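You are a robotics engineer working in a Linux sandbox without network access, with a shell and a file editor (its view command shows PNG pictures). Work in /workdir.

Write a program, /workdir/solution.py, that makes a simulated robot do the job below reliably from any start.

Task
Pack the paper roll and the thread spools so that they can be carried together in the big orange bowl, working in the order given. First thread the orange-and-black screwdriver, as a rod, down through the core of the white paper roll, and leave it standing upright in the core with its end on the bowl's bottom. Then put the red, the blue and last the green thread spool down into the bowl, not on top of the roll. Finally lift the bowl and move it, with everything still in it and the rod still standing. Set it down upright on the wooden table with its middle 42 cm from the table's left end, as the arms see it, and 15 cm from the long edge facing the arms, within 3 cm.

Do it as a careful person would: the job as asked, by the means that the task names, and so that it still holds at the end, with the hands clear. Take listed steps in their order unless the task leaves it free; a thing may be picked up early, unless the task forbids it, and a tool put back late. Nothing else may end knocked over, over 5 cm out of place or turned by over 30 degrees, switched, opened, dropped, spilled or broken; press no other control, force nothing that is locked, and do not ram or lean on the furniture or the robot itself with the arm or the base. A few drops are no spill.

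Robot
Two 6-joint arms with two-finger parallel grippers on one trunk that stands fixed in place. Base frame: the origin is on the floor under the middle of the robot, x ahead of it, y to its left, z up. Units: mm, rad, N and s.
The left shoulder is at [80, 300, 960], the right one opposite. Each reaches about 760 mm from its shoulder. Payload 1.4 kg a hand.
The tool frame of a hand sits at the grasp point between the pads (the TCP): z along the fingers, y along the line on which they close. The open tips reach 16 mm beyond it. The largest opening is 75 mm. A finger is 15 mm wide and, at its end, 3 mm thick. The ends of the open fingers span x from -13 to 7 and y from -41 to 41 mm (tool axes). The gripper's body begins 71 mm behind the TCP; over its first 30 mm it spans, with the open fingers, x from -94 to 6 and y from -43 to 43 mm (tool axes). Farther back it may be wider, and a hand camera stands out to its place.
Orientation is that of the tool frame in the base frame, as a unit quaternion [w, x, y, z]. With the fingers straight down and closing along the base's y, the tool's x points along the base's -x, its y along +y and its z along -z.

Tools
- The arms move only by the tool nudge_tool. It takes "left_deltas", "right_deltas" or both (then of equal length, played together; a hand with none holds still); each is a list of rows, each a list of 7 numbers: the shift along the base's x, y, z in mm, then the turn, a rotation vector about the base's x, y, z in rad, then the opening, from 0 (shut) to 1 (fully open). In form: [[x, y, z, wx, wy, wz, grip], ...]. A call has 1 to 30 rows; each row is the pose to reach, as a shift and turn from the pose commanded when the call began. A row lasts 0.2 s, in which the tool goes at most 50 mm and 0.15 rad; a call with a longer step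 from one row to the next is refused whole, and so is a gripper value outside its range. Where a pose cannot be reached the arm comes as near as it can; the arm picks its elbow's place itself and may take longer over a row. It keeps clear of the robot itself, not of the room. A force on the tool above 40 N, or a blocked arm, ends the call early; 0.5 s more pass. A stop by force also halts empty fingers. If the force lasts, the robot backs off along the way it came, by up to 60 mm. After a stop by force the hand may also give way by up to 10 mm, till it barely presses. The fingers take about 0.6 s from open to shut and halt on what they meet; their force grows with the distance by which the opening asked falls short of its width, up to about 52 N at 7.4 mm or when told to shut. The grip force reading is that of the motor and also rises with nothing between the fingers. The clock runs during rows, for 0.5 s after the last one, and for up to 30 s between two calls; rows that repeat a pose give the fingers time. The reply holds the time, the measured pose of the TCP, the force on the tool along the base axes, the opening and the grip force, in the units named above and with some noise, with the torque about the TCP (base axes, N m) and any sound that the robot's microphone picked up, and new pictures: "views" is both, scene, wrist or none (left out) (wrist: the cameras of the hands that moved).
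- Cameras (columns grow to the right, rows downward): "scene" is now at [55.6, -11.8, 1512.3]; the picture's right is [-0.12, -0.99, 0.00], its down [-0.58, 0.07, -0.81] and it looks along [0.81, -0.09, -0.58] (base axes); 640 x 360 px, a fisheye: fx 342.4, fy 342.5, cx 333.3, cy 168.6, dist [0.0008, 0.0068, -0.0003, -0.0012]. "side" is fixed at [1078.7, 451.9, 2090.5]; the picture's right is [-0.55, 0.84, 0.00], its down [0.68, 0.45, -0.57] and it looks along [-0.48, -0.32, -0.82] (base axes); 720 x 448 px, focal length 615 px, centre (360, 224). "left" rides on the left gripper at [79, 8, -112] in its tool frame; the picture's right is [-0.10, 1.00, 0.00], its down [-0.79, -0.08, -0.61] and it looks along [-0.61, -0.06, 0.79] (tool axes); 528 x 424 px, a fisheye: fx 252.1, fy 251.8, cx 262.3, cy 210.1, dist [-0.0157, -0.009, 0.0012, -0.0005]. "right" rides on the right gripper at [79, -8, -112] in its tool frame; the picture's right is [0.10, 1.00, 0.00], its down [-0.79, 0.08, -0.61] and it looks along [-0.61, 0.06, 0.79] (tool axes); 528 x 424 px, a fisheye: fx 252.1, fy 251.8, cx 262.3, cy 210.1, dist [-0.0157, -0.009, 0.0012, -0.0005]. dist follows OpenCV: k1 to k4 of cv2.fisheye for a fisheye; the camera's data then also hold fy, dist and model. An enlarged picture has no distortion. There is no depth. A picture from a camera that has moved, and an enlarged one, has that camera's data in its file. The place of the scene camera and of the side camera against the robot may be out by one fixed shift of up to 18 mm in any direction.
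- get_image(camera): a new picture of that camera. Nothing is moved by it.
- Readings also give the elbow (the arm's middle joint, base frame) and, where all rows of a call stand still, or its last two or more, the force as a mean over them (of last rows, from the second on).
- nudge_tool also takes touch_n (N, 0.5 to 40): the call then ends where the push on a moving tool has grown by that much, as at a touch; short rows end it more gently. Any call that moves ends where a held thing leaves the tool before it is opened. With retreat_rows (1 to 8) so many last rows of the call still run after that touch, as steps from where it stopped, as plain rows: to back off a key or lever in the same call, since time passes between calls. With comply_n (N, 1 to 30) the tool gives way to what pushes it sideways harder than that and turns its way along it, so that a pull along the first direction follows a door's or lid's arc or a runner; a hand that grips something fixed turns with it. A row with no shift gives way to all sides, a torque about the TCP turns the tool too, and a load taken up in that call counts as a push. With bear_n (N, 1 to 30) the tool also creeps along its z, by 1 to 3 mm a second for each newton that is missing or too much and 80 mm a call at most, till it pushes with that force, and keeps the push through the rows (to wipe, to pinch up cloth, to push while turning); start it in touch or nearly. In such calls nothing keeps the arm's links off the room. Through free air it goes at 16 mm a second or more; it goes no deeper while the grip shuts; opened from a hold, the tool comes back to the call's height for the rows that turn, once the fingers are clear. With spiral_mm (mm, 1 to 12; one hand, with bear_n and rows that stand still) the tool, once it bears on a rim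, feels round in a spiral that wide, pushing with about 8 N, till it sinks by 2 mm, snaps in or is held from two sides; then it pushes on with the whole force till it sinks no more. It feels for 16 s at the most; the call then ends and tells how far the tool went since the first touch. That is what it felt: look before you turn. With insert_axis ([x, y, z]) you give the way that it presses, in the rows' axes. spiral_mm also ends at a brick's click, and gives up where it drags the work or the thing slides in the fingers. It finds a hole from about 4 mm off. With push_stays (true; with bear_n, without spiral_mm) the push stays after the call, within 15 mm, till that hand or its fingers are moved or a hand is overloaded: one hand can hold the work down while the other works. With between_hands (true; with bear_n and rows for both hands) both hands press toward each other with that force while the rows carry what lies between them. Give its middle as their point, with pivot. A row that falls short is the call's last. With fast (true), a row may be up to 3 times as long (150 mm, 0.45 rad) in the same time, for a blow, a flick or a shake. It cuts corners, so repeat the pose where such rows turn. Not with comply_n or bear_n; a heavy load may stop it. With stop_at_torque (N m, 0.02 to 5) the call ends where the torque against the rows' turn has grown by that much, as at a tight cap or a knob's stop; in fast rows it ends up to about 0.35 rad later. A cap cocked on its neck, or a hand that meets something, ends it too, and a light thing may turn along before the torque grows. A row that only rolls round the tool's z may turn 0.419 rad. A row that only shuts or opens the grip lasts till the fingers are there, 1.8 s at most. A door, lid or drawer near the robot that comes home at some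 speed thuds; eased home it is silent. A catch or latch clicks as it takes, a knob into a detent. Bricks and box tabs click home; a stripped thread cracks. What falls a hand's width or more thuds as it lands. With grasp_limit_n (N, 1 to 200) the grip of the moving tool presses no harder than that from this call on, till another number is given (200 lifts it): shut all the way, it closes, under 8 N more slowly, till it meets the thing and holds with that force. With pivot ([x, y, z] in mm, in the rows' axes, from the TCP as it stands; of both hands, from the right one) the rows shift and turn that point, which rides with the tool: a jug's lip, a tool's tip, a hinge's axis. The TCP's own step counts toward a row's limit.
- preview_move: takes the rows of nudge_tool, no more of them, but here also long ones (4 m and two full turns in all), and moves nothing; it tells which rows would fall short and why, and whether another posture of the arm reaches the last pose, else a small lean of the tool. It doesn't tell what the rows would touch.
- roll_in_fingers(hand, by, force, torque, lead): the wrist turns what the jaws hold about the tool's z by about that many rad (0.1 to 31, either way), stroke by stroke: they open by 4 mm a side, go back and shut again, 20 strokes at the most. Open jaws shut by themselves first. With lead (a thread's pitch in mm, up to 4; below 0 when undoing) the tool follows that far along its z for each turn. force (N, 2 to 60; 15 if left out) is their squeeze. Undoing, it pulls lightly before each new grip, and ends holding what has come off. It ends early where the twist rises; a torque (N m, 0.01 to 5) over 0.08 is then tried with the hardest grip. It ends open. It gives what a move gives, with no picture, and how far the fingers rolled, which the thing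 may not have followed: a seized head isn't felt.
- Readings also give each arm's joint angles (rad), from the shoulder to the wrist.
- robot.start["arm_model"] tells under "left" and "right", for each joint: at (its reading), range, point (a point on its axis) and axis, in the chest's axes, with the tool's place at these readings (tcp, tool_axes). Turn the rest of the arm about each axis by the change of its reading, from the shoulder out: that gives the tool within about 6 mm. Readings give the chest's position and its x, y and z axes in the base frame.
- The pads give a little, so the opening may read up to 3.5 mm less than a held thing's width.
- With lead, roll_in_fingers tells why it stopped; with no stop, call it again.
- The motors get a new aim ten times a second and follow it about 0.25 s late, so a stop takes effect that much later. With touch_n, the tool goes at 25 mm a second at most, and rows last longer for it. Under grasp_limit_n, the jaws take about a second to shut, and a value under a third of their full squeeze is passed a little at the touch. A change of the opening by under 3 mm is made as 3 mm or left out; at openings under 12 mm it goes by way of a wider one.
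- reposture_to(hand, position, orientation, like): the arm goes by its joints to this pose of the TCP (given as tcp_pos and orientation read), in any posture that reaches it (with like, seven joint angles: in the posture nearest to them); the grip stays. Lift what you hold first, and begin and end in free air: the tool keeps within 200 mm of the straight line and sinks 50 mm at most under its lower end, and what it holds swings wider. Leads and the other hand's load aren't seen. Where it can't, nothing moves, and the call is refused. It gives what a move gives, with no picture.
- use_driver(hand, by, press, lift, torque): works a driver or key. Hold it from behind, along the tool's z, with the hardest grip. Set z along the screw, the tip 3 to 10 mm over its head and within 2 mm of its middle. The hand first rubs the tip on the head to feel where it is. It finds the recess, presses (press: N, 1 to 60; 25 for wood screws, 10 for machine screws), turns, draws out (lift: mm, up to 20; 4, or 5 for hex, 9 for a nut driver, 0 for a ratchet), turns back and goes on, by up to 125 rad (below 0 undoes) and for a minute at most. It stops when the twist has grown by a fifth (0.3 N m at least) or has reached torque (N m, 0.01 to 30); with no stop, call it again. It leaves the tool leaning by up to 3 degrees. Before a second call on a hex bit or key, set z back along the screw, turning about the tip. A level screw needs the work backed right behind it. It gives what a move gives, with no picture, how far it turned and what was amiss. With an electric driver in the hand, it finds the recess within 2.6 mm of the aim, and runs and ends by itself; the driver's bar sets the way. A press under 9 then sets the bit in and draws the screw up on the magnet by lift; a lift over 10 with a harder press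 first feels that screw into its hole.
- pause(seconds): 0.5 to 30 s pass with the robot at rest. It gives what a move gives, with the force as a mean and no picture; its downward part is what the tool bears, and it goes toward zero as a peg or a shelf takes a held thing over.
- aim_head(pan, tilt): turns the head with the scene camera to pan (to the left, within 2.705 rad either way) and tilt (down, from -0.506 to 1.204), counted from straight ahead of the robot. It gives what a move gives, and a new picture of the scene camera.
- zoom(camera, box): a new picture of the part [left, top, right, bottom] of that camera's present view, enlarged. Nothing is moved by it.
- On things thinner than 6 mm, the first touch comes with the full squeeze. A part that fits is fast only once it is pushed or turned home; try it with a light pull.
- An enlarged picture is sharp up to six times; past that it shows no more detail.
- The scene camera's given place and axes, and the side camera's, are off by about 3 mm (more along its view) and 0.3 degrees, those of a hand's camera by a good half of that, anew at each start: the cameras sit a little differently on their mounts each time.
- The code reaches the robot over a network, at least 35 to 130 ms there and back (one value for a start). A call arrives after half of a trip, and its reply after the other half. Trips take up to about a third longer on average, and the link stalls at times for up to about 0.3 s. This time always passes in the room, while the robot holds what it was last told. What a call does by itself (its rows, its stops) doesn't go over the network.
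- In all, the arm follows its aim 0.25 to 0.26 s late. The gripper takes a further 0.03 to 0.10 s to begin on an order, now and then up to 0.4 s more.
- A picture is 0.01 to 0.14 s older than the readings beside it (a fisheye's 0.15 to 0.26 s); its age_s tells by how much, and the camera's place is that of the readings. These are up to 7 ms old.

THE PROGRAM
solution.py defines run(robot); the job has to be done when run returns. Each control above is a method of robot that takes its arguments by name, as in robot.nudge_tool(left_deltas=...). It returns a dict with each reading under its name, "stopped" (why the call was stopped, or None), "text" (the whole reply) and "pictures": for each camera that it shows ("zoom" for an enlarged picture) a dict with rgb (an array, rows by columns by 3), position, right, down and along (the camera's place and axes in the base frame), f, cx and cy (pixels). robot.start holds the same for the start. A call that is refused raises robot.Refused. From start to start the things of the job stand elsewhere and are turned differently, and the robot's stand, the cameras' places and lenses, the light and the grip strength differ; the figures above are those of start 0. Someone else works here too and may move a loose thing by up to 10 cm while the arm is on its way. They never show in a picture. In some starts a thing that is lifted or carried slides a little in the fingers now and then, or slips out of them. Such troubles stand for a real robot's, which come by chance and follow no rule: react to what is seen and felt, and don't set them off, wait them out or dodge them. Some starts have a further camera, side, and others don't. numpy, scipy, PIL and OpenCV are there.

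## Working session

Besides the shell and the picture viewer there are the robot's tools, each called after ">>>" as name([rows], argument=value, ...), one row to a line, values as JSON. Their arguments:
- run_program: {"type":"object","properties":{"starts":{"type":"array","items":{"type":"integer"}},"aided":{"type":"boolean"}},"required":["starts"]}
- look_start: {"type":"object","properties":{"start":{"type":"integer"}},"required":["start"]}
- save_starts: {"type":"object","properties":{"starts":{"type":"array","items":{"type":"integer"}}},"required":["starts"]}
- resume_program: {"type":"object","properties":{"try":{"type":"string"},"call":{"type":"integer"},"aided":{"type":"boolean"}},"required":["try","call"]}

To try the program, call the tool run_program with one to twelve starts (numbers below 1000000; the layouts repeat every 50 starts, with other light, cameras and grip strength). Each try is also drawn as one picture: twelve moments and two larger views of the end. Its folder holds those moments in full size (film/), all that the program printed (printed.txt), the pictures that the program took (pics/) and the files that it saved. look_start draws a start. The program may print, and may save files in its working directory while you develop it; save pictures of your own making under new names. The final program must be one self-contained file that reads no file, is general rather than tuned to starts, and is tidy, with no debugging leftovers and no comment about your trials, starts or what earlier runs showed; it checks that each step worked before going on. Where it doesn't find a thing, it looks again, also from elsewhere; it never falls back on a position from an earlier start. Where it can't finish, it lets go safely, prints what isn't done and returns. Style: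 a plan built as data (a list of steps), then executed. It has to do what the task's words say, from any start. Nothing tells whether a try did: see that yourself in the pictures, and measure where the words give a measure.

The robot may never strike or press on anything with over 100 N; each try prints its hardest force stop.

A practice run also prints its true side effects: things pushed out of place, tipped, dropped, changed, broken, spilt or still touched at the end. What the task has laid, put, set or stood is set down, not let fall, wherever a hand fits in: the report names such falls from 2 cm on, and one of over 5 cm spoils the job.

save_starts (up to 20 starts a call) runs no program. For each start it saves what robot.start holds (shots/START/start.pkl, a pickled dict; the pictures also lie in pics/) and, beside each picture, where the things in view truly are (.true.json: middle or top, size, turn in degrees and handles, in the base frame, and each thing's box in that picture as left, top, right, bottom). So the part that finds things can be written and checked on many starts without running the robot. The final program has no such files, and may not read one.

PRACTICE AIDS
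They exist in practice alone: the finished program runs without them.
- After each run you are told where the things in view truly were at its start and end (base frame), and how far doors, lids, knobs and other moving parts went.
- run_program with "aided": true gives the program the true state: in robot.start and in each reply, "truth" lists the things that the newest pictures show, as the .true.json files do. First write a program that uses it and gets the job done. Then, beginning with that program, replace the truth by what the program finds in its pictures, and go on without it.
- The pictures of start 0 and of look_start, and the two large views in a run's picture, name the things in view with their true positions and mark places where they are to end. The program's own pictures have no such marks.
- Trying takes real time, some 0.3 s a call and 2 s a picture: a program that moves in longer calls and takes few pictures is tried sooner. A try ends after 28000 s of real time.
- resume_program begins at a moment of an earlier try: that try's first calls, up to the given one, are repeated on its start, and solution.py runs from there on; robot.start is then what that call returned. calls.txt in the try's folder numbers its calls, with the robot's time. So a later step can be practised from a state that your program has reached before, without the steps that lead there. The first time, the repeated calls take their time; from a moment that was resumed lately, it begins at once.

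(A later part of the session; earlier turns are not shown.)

```bash
cd /workdir; ls; wc -l src/*.py; cat src/e_job.py
```

```text
dev
pics
runs
shots
solution.py
src
src_v0
src_v14
src_v17
start0
  223 src/a_base.py
  542 src/b_vision.py
  190 src/c_arm.py
  383 src/d_scene.py
  598 src/e_job.py
 1936 total
# ---------------------------------------------------------------- moving and looking

HEAD_TILT = 0.9
ROW_SHIFT, ROW_TURN, MOST_ROWS = 36.0, 0.115, 30
HARDEST_LAG = 15.0      # the arms are soft: lagging so far behind, a hand presses with a few newtons


class Rig:
    """The robot's controls, in terms of true poses."""

    def __init__(self, robot):
        self.robot = robot
        self.arms = [Arm(name, robot.start) for name in ("left", "right")]
        self.scene = Scene(self.arms)
        self.head = None

    def call(self, control, **arguments):
        try:
            reply = getattr(self.robot, control)(**arguments)
        except self.robot.Refused as refusal:
            raise Trouble(f"{control} was refused: {refusal}") from None
        for arm in self.arms:
            arm.read(reply)
        return reply

    def aim_head(self, pan=0.0):
        self.head = View(self.call("aim_head", pan=pan, tilt=HEAD_TILT)["pictures"]["scene"])
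        return self.head

    def picture(self, arm=None, around=None, radius=None, of_load=False):
        """From a hand's camera or else the head's; enlarged to what is around a point, if given."""
        camera = arm.name if arm else "scene"
        if around is None:
            view = View(self.call("get_image", camera=camera)["pictures"][camera])
        else:
            lens = arm.lens.taken_from(arm.pose @ arm.seat) if arm else self.head
            half = min(radius * lens.pixels_per_mm(around), lens.size.min() / 2 - 1)
            middle = np.clip(lens.project(around), half + 0.5, lens.size - half - 0.5)
            box = np.r_[middle - half, middle + half].tolist()
            view = View(self.call("zoom", camera=camera, box=box)["pictures"]["zoom"])
        view = arm.true_view(view) if arm else view
        for each in self.arms:
            view = view.hiding(each.parts())
            if each.load and not of_load:
                view = view.hiding([(each.pose @ each.hold).carry(SHAPES[each.load].skin)])
        return view

    def play(self, paths, speed=ROW_SHIFT):
        """Move the arms together through closely spaced joints."""
        efforts = []
        for arm, path in paths.items():
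            poses = forward(arm.base, path)[0]
            steps = poses[:-1].change_to(poses[1:])
            efforts += [norm(steps[:, :3]) / speed, norm(steps[:, 3:]) / min(ROW_TURN, speed / 200)]
        effort = np.r_[0, np.cumsum(np.max(efforts, 0) + 1e-9)]
        phase = np.linspace(0, 1, int(1.5 * effort[-1]) + 2)[1:]
        marks = effort[-1] * np.r_[phase - np.sin(2 * np.pi * phase) / (4 * np.pi), 1]
        rows = {arm: arm.aims(np.transpose([np.interp(marks, effort, joint) for joint in path.T]))
                for arm, path in paths.items()}
        for first in range(0, len(marks), MOST_ROWS):
            part = {arm: poses[first:first + MOST_ROWS] for arm, poses in rows.items()}
            ended_early = self.send(part)
            for arm, poses in part.items():
                miss = arm.read_pose.change_to(poses[-1])
                if norm(miss[:3]) > 45 or (ended_early and norm(miss[:3]) + 200 * norm(miss[3:]) > 25):
                    raise Trouble(f"the {arm.name} arm fell short of its aim")

    def send(self, rows):
        """Take the arms through poses, given as they read them. Tells whether the call ended early."""
        deltas = {}
        for arm, poses in rows.items():
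            changes = arm.command.change_to(poses)
            grips = np.full(len(changes), arm.opening / FULL_OPENING)
            deltas[f"{arm.name}_deltas"] = np.c_[changes, grips].tolist()
        reply = self.call("nudge_tool", **deltas)
        ended_early = reply["stopped"] or "out of reach" in reply["text"]
        for arm, poses in rows.items():
            arm.command = arm.read_pose if ended_early else poses[-1]
        if reply["stopped"]:
            raise Trouble(reply["stopped"])
        return ended_early

    def through(self, arm, stations):
        self.play({arm: np.concatenate([between(a, b, 40) for a, b in zip(stations, stations[1:])])})

    def travel(self, arm, goal):
        """Take an arm round what is in the way, to a pose or to joints."""
        joints = arm.joints_for(goal) if isinstance(goal, Pose) else goal
        if leeway(joints) < 0:
            raise Trouble(f"the {arm.name} arm can't reach there")
        if abs(joints - arm.joints).max() > 0.04:
            self.through(arm, self.scene.route(arm, joints))

    def straight(self, targets, speed=20.0):
        """Move the tools along straight lines."""
        paths = {arm: arm.joints_for(arm.pose.nudged(between(0, arm.pose.change_to(target), 30)))
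                 for arm, target in targets.items()}
        for arm, path in paths.items():
            if leeway(path).min() < min(leeway(path[0]), 0) - 0.1:
                raise Trouble(f"the {arm.name} arm can't reach there")
        self.play(paths, speed)

    def descend(self, ways, short, speed=10.0):
        """Come down in stages, each making up for the lag of the one before, till something bears.

        short is how far above its last pose a hand may be held up.
        """
        def above(index):
            return max(arm.pose.position[2] - way.position[index, 2] for arm, way in ways.items())

        for index in range(min(len(way.position) for way in ways.values())):
            if above(index) > 1.5:
                self.straight({arm: way[index] for arm, way in ways.items()}, speed)
            if np.mean([arm.lag for arm in ways]) > HARDEST_LAG:
                short -= above(-1)
                self.straight({arm: arm.pose + 0.4 * max(arm.lag, 0) * UP for arm in ways}, speed)
                break
        if short < 0:
            raise Trouble("something is in the way")

    def fingers(self, arms, opening):
        for arm in arms:
            arm.opening = min(opening, FULL_OPENING)
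        self.send({arm: arm.command + np.zeros((2, 3)) for arm in arms})

    def park(self):
        for arm in self.arms:
            if not arm.load:
                self.travel(arm, arm.parking)
                arm.command = arm.read_pose


# ---------------------------------------------------------------- the steps

# The wrist's yaw and roll in the pictures from which an arm learns its errors.
CALIBRATION_WRISTS = [(0.0, 0.0), (0.5, 1.5), (-0.6, 0.2), (0.0, -1.5), (0.5, -0.6), (-0.3, 1.0), (0.2, 0.5)]
AIM_NEARER = 10.0       # the bowl is aimed this much nearer to the arms, within the 30 allowed
PLACE_TOLERANCE = 13.0
CARRY_HEIGHT = 34.0
CARRY_STRIDE = 80.0     # the bowl is looked at after each such stretch
MOST_SLIDE = 10.0       # of its wall in the fingers


class Job(Rig):
    """The steps of the plan; each raises Trouble where it fails, and can be tried again."""

    bowl_lifted = False

    # ---- keeping track of things

    def outlooks(self):
        """Pictures of the table: enlarged ones from the head, then ones from elsewhere."""
        table = self.scene.table
        spots = [table.corner + 170 * table.inward + way * table.rightward for way in (250, 800, 520)]
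        for spot in spots:
            yield self.picture(around=spot, radius=270)
        for pan, spot in zip((0.5, -0.5), spots):
            self.aim_head(pan)
            view = self.picture(around=spot, radius=380)
            self.aim_head()
            yield view
        for arm, spot in zip(self.arms, spots):
            for aim in (spot, self.scene.bowl.position + 150 * arm.side * Y + 60 * X):
                if not arm.load and self.look_from(arm, aim, (300, 380), lambda j: self.from_above(arm, j)):
                    yield self.picture(arm)

    @staticmethod
    def from_above(arm, joints):
        return 4 * (arm.model(joints)[0].axes @ CLEAR_SIGHT)[:, 2]

    def look_from(self, arm, target, distances, cost, gap=35):
        """Bring a hand's camera to the best place to see a target from, if there is one."""
        joints = self.scene.viewpoints(arm, target, distances, gap)
        if len(joints):
            too_level = 2 * ramp(self.from_above(arm, joints), -1.4, 0)
            self.travel(arm, joints[np.argmin(cost(joints) + too_level + 0.2 * norm(joints - arm.joints))])
        return len(joints) > 0

    def bowl_near(self, guess, reach):
        """Measure the bowl and the roll in it with the head's camera. Tells whether they are there."""
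        scene = self.scene
        freedom = spread((100, 100, 0 if scene.table else 20))
        view = self.picture(around=guess.at(55), radius=135 + reach)
        bowl, support = fit_thing(view, guess, scene.bowl_edges, freedom, reach)
        if support < 0.45:
            return False
        roll, support = fit_thing(view, bowl, roll_edges, spread((10, 10, 0)), 12)
        if support > 0.45:
            scene.packed["roll"] = bowl.inverse @ roll
        scene.bowl = fit_thing(view, bowl, scene.bowl_edges, freedom, 5)[0]
        return True

    def find_bowl(self):
        """Look for the bowl where it was, and then all over the table."""
        scene = self.scene
        height = scene.table.height if scene.table else TABLE_ABOUT
        if scene.bowl and self.bowl_near(Pose(flat(scene.bowl.position) + height * UP), 14):
            return
        for pan in (0.0, 0.5, -0.5):
            view = self.aim_head(pan)
            if pan:
                self.aim_head()
            for guess in bowl_candidates(view, height):
                guess, support = fit_thing(view, guess, filled_bowl_edges(), spread((100, 100, 10)), 40)
                if support > 0.35 and self.bowl_near(Pose(flat(guess.position) + height * UP), 25):
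                    return
        raise Trouble("the bowl is not to be seen")

    def look_around(self, wanted=None):
        """With the arms out of the way, find the bowl and what is still to be packed.

        Tells whether the wanted thing is on the table.
        """
        scene = self.scene
        self.park()
        self.find_bowl()
        if "screwdriver" in scene.packed:
            self.rod_stands()
        missing = {"screwdriver", *THREADS} - set(scene.packed) - {arm.load for arm in self.arms}
        for count, view in enumerate(self.outlooks() if missing else (), 1):
            for name in sorted(missing):
                pose = (find_spool(view, scene.table, scene.bowl, name) if name in THREADS
                        else find_rod(view, scene.table, scene.bowl))
                if pose:
                    scene.loose[name] = pose
                    missing.remove(name)
            if not missing or (count >= 3 and wanted not in missing):
                break
        scene.push_back_clutter()
        return wanted not in missing

    def sees_bowl(self, arm, reach, least):
        scene = self.scene
        return bool(arm.sight(self.picture(arm), scene.bowl, scene.bowl_edges, spread(0.7), reach, least))

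    def sight_bowl(self, arm):
        """Tie a hand to the bowl by a look from its camera."""
        if not self.sees_bowl(arm, 14, 0.45):
            raise Trouble(f"the {arm.name} hand doesn't see the bowl where it should be")

    def calibrate(self, arm):
        """Let an arm learn its errors from looks at the bowl, with its wrist turned in several ways."""
        bowl, sightings = self.scene.bowl, 0
        arm.forget_errors()
        for wrist in CALIBRATION_WRISTS:
            self.look_from(arm, bowl.at(80), (290, 350), lambda j: norm(j[:, 4:] - wrist), 55)
            sightings += self.sees_bowl(arm, 50 if sightings < 2 else 25, 0.5)
            if sightings == 4:
                break
        self.park()
        self.find_bowl()
        if sightings < 3 or norm(self.scene.bowl.position - bowl.position) > 4:
            raise Trouble(f"the {arm.name} hand doesn't see the bowl where it should be")

    def rod_stands(self, arm=None):
        """Measure the screwdriver in the roll's core. Tells whether it stands there."""
        roll = self.scene.things["roll"]
        rod = find_standing_rod(self.picture(arm, roll.at(150), 100), roll)
        if rod:
            self.scene.packed["screwdriver"] = self.scene.bowl.inverse @ rod
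        return rod is not None

    def spool_lies_in_bowl(self, colour, arm, spot):
        """Look into the bowl at a spot. Tells whether there is a spool besides the earlier ones."""
        scene = self.scene
        if not self.look_from(arm, spot, (200, 250, 300), lambda j: self.from_above(arm, j)):
            return False
        self.sight_bowl(arm)
        view = self.picture(arm, scene.bowl.at(60), 130)
        seen = spools_in_gap(view, scene.bowl)
        for name in set(THREADS) & set(scene.packed) - {colour}:
            seen.sort(key=lambda spool: norm(spool.position - scene.things[name].position))
            if seen and norm(flat(seen[0].position - scene.things[name].position)) < 22:
                scene.packed[name] = scene.bowl.inverse @ seen.pop(0)
        if seen:
            scene.packed[colour] = scene.bowl.inverse @ min(seen, key=lambda s: norm(s.position - spot))
        return bool(seen)

    def measure_load(self, arm, views, edges, swings, slides):
        """See how a thing has swung and slid in the fingers. Tells how far it is from what was thought."""
        swing, back, ahead = combinations(swings, slides, slides)
        guesses = arm.pose @ Pose(times(back, X) + times(ahead, UP), turn(Y, swing)) @ arm.hold
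        likeliest = max(guesses, key=lambda guess: sum(likeness(view, guess, edges, 6) for view in views))
        kept, changed = (fit_in_views(views, guess, edges, spread(5, 0.06), 6)
                         for guess in (arm.pose @ arm.hold, likeliest))
        thing, support = changed if changed[1] > kept[1] + 0.1 else kept
        if support < 0.33:
            raise Trouble("it doesn't show in the fingers")
        skin = SHAPES[arm.load].skin
        before, arm.hold = arm.hold, arm.pose.inverse @ thing
        return norm(arm.hold.carry(skin) - before.carry(skin)).max()

    # ---- taking and leaving things

    def check_hold(self, arm):
        if not arm.holds:
            raise Trouble(f"it is not in the {arm.name} hand")

    def take(self, name, taking):
        """Take a thing, correcting the grasp by close looks."""
        scene, arm, grasp = self.scene, taking.arm, taking.pose
        thing = scene.loose[name]
        hold = grasp.inverse @ thing
        edges, radius, least = (spool_edges, 60, 0.5) if name in THREADS else (rod_edges, 110, 0.35)
        in_bowl = thing.position[2] > scene.table.height + 30
        doubt = spread(3, 0.04) if in_bowl else spread((4, 4, 1), (0, 0, 0.06 * (thing.lean > 0.5)))
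        arm.opening = taking.opening
        scene.tried.append(grasp)
        self.travel(arm, way_down(arm, grasp, HOVER))
        for reach, gaps in ((14, [30.0]), (6, [16.0, 6.0, 0.0])):
            thing = arm.sight(self.picture(arm, thing.position, radius), thing, edges, doubt, reach, least)
            if not thing:
                raise Trouble("it is no longer where it was")
            scene.loose[name], grasp = thing, thing @ hold.inverse
            self.descend({arm: way_down(arm, grasp, gaps)}, 6)
        self.fingers([arm], 0)
        arm.load, arm.hold, arm.grasp = name, pinched(arm.pose.inverse @ scene.loose.pop(name)), arm.pose
        self.check_hold(arm)
        width = arm.width
        self.straight({arm: backed_off(arm, arm.pose, (ROLL_TOP + 10 if in_bowl else HOVER) * UP)})
        if abs(arm.width - width) > 2.5:
            raise Trouble("it has slid in the fingers")
        scene.tried.clear()

    def release(self, arms, opening):
        """Open the fingers a little and draw them up and away."""
        for arm in arms:
            arm.load = None
        self.fingers(arms, opening)
        self.straight({arm: way_down(arm, arm.pose, HOVER) for arm in arms}, 12)

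    def lay_down(self, arm, pose):
        """Put what the hand holds down, with the tool at that pose."""
        self.travel(arm, backed_off(arm, pose, HOVER * UP))
        self.check_hold(arm)
        self.descend({arm: backed_off(arm, pose, times([25, 10, 3, -1], UP))}, HOVER)
        self.scene.loose[arm.load] = arm.pose @ arm.hold
        self.release([arm], arm.width + 18)

    def recover(self):
        """After trouble: get the hands clear, and put back what they still hold."""
        scene = self.scene
        for arm in self.arms:
            if arm.load and not arm.holds:
                arm.load = None
                self.fingers([arm], RIM_OPENING)
        if self.carriers:
            self.put_bowl_down(flat(self.held_bowl().position) + scene.table.height * UP)
        for arm in self.arms if scene.table else ():
            for _ in range(3):
                if scene.clearance(arm, arm.joints, laden=True) < 12:
                    self.straight({arm: way_down(arm, arm.pose, 40)}, 12)
        for arm in sorted(self.arms, key=lambda arm: bool(arm.load)) if scene.table else ():
            if arm.load:
                self.lay_down(arm, arm.grasp)
            self.travel(arm, arm.parking)

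    # ---- the steps

    def survey(self):
        scene = self.scene
        for arm in self.arms:
            if arm.pose.position[2] < TABLE_ABOUT + 100:
                above = flat(arm.pose.position) + (TABLE_ABOUT + 125) * UP
                self.straight({arm: Pose(above, turn(Y, -0.2) @ arm.pose.axes)}, 30)
            if scene.table:
                self.travel(arm, arm.parking)
            else:
                self.through(arm, [arm.joints, arm.parking])
        self.find_bowl()
        table, strength = find_table(self.aim_head(), scene.bowl.position)
        if strength < 0.012:
            raise Trouble("the table's edges are not to be seen")
        scene.table = table
        self.look_around()
        for arm in self.arms:
            self.calibrate(arm)

    def thread_rod(self):
        for _ in range(3):
            self.find_rod()
            if "screwdriver" in self.scene.packed:
                break
            taking = rod_taking(self.scene)
            self.take("screwdriver", taking)
            if not taking.laying:
                self.insert_rod(taking.arm)
                break
            self.lay_down(taking.arm, taking.laying)
        self.park()
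        self.find_bowl()
        self.check_rod()

    def find_rod(self):
        """Look for the screwdriver on the table, then in the core, then elsewhere in the bowl."""
        scene = self.scene
        if self.look_around("screwdriver"):
            return
        scene.loose.pop("screwdriver", None)
        self.park()
        if self.rod_stands():
            return
        views = [self.picture(None, scene.bowl.at(90), 200)]
        for arm in self.arms:
            if self.look_from(arm, scene.bowl.at(90), (280, 330), lambda j: self.from_above(arm, j), 90):
                self.sight_bowl(arm)
                views.append(self.picture(arm, scene.bowl.at(90), 200))
                self.park()
        rod = find_fallen_rod(views, scene.table, scene.bowl)
        if not rod:
            raise Trouble("the screwdriver is not to be seen")
        scene.loose["screwdriver"] = rod

    def check_rod(self):
        """Make sure that the screwdriver stands in the core, by a closer look if need be."""
        if self.rod_stands():
            return
        for arm in self.arms:
            self.face_rod(arm)
            stands = self.rod_stands(arm)
            self.park()
            if stands:
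                return
        self.scene.packed.pop("screwdriver", None)
        raise Trouble("the screwdriver doesn't stand in the core")

    def face_rod(self, arm):
        """Bring a hand's camera to where it sees the bowl and what is above the roll."""
        self.look_from(arm, self.scene.bowl.at(135), (280, 330), lambda j: abs(j[:, 4:]).sum(1), 50)
        self.sight_bowl(arm)

    def insert_rod(self, arm):
        scene = self.scene
        watcher, = (other for other in self.arms if other is not arm)
        for _ in range(3):
            (direction, leans), cost = threading(scene, arm, arm.hold)
            if not np.isfinite(cost):
                raise Trouble("the hand can't reach the core as it holds the screwdriver")
            self.travel(arm, threading_poses(scene, arm.hold, direction, leans[0], THREADING_DEPTHS[0]))
            self.check_hold(arm)
            self.face_rod(watcher)
            middle = (arm.pose @ arm.hold).at(-65)
            views = [self.picture(camera, middle, 150, of_load=True) for camera in (None, watcher)]
            if self.measure_load(arm, views, rod_edges, np.linspace(-0.45, 0.45, 19), (-10, 0, 10)) < 15:
                break
        way = threading_poses(scene, arm.hold, direction, leans[1:], THREADING_DEPTHS[1:])
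        self.descend({arm: way}, 20)
        self.check_hold(arm)
        self.sight_bowl(watcher)
        scene.packed["screwdriver"] = scene.bowl.inverse @ arm.pose @ arm.hold
        arm.load = None
        self.fingers([arm], FULL_OPENING)
        self.straight({arm: arm.pose + -70 * unit(flat(arm.pose.axis)) + 15 * UP})

    def pack_spool(self, colour):
        scene = self.scene
        looks = []
        if self.look_around(colour) and colour not in scene.packed:
            taking = spool_taking(scene, colour)
            self.take(colour, taking)
            looks.append((taking.arm, self.put_in_gap(taking.arm)))
        looks += [(arm, scene.bowl.at(GAP_STANDING) + GAP_RADIUS * heading(around * arm.side))
                  for around in (2.4, 1.2) for arm in self.arms]
        for arm, spot in looks:
            if self.spool_lies_in_bowl(colour, arm, spot):
                scene.loose.pop(colour, None)
                return
            self.travel(arm, arm.parking)
        scene.packed.pop(colour, None)
        raise Trouble(f"the {colour} spool is not to be seen in the bowl")

    def put_in_gap(self, arm):
        """Put the spool down between the roll and the bowl's wall. Tells where."""
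        scene, colour = self.scene, arm.load
        for _ in range(3):
            self.travel(arm, spool_placing(scene, arm)[0])
            self.check_hold(arm)
            self.sight_bowl(arm)
            view = self.picture(arm, (arm.pose @ arm.hold).position, 50, of_load=True)
            if self.measure_load(arm, [view], spool_edges, np.linspace(-0.6, 0.6, 9), (-7, 0, 7)) < 5:
                break
        way = spool_placing(scene, arm)
        self.travel(arm, way[0])
        self.descend({arm: way[1:]}, 16)
        self.check_hold(arm)
        spot = scene.bowl.local((arm.pose @ arm.hold).position)
        scene.packed[colour] = Pose(GAP_RADIUS * unit(flat(spot)) + GAP_STANDING * UP)
        arm.load = None
        self.fingers([arm], arm.width + RELEASE_PLAY)
        self.straight({arm: way[2]}, 10)
        self.straight({arm: way[0]})
        return scene.things[colour].position

    def carry_bowl(self, from_left_end, from_front_edge):
        scene, table = self.scene, self.scene.table
        goal = table.corner + from_left_end * table.rightward + (from_front_edge - AIM_NEARER) * table.inward
        self.look_around()
        if not self.bowl_lifted or norm(scene.bowl.position - goal) > PLACE_TOLERANCE:
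            self.take_bowl(goal)
            self.lift_bowl()
            for left in range(int(norm(goal - scene.bowl.position) / CARRY_STRIDE) + 1, 0, -1):
                way = flat(goal - scene.bowl.position)
                self.move_bowl(goal - way + way / left + CARRY_HEIGHT * UP, 14)
            self.put_bowl_down(goal)
            self.look_around()
        if norm(scene.bowl.position - goal) > PLACE_TOLERANCE:
            raise Trouble("the bowl is not at its place")
        self.check_rod()

    def take_bowl(self, goal):
        """Take the bowl by its rim with both hands."""
        scene = self.scene
        holds = dict(zip(self.arms, rim_grasps(scene, goal - scene.bowl.position)))
        for arm, hold in holds.items():
            arm.opening = RIM_OPENING
            self.travel(arm, way_down(arm, scene.bowl @ hold, HOVER))
        for arm in self.arms:
            self.sight_bowl(arm)
        self.descend({arm: way_down(arm, scene.bowl @ hold, [40, 22, 8, 0]) for arm, hold in holds.items()}, 6)
        self.fingers(self.arms, 0)
        for arm in self.arms:
            arm.load, arm.hold, arm.grasp = "bowl", arm.pose.inverse @ scene.bowl, arm.pose
        for arm in self.arms:
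            self.check_hold(arm)

    def lift_bowl(self):
        scene = self.scene
        for _ in range(3):
            self.move_bowl(flat(scene.bowl.position) + (scene.table.height + CARRY_HEIGHT) * UP, 8)
            if scene.bowl.position[2] > scene.table.height + 0.6 * CARRY_HEIGHT:
                self.bowl_lifted = True
                return
        raise Trouble("the bowl doesn't come off the table")

    @property
    def carriers(self):
        return [arm for arm in self.arms if arm.load == "bowl"]

    def held_bowl(self):
        """The bowl's pose as the hands tell it."""
        poses = [arm.pose @ arm.hold for arm in self.carriers]
        return poses[0].nudged(poses[0].change_to(poses[-1]) / 2)

    def hands_for(self, place):
        """The hands' poses, placed to each other as they took the bowl, that have it at a place."""
        moved = np.mean([arm.pose.position - arm.grasp.position for arm in self.carriers], 0)
        return {arm: arm.grasp + (moved + place - self.held_bowl().position) for arm in self.carriers}

    def move_bowl(self, place, speed):
        """Move the held bowl, and see how it then hangs in the fingers."""
        scene = self.scene
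        self.straight(self.hands_for(place), speed)
        view = self.picture(None, self.held_bowl().at(55), 160, of_load=True)
        bowl, support = fit_thing(view, self.held_bowl(), scene.bowl_edges, spread(6, (0.1, 0.1, 0)), 20)
        if support < 0.35:
            raise Trouble("the bowl doesn't show in the fingers")
        scene.bowl = bowl
        for arm in self.arms:
            arm.hold = arm.pose.inverse @ bowl
        for arm in self.arms:
            self.check_hold(arm)
            risen = arm.hold.inverse.position[2] - (arm.grasp.position[2] - scene.table.height)
            if risen > MOST_SLIDE or bowl.lean > 0.1:
                raise Trouble("the bowl has slid in the fingers")

    def put_bowl_down(self, place):
        ways = {arm: pose + times([16, 7, 1, -4], UP) for arm, pose in self.hands_for(place).items()}
        self.descend(ways, np.inf, 5)
        self.scene.bowl = Pose(flat(self.held_bowl().position) + place[2] * UP)
        self.release(self.carriers, RIM_OPENING)

    def perform(self, step):
        """Do a step of the plan, recovering from trouble between the tries. Tells whether it is done."""
        action = partial(getattr(self, step["do"]), **step["with"])
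        for _ in range(ATTEMPTS):
            if succeeds(action, step["says"]):
                return True
            if not any(succeeds(self.recover, "get clear") for _ in range(3)):
                break
        return False


def succeeds(action, says):
    try:
        action()
    except (Trouble, np.linalg.LinAlgError) as trouble:
        print(f"{says}: {trouble}")
        return False
    return True


def run(robot):
    job = Job(robot)
    for index, step in enumerate(PLAN):
        if not job.perform(step):
            print("Not done:", "; ".join(left["says"] for left in PLAN[index:]))
            return
    print("Done.")
```

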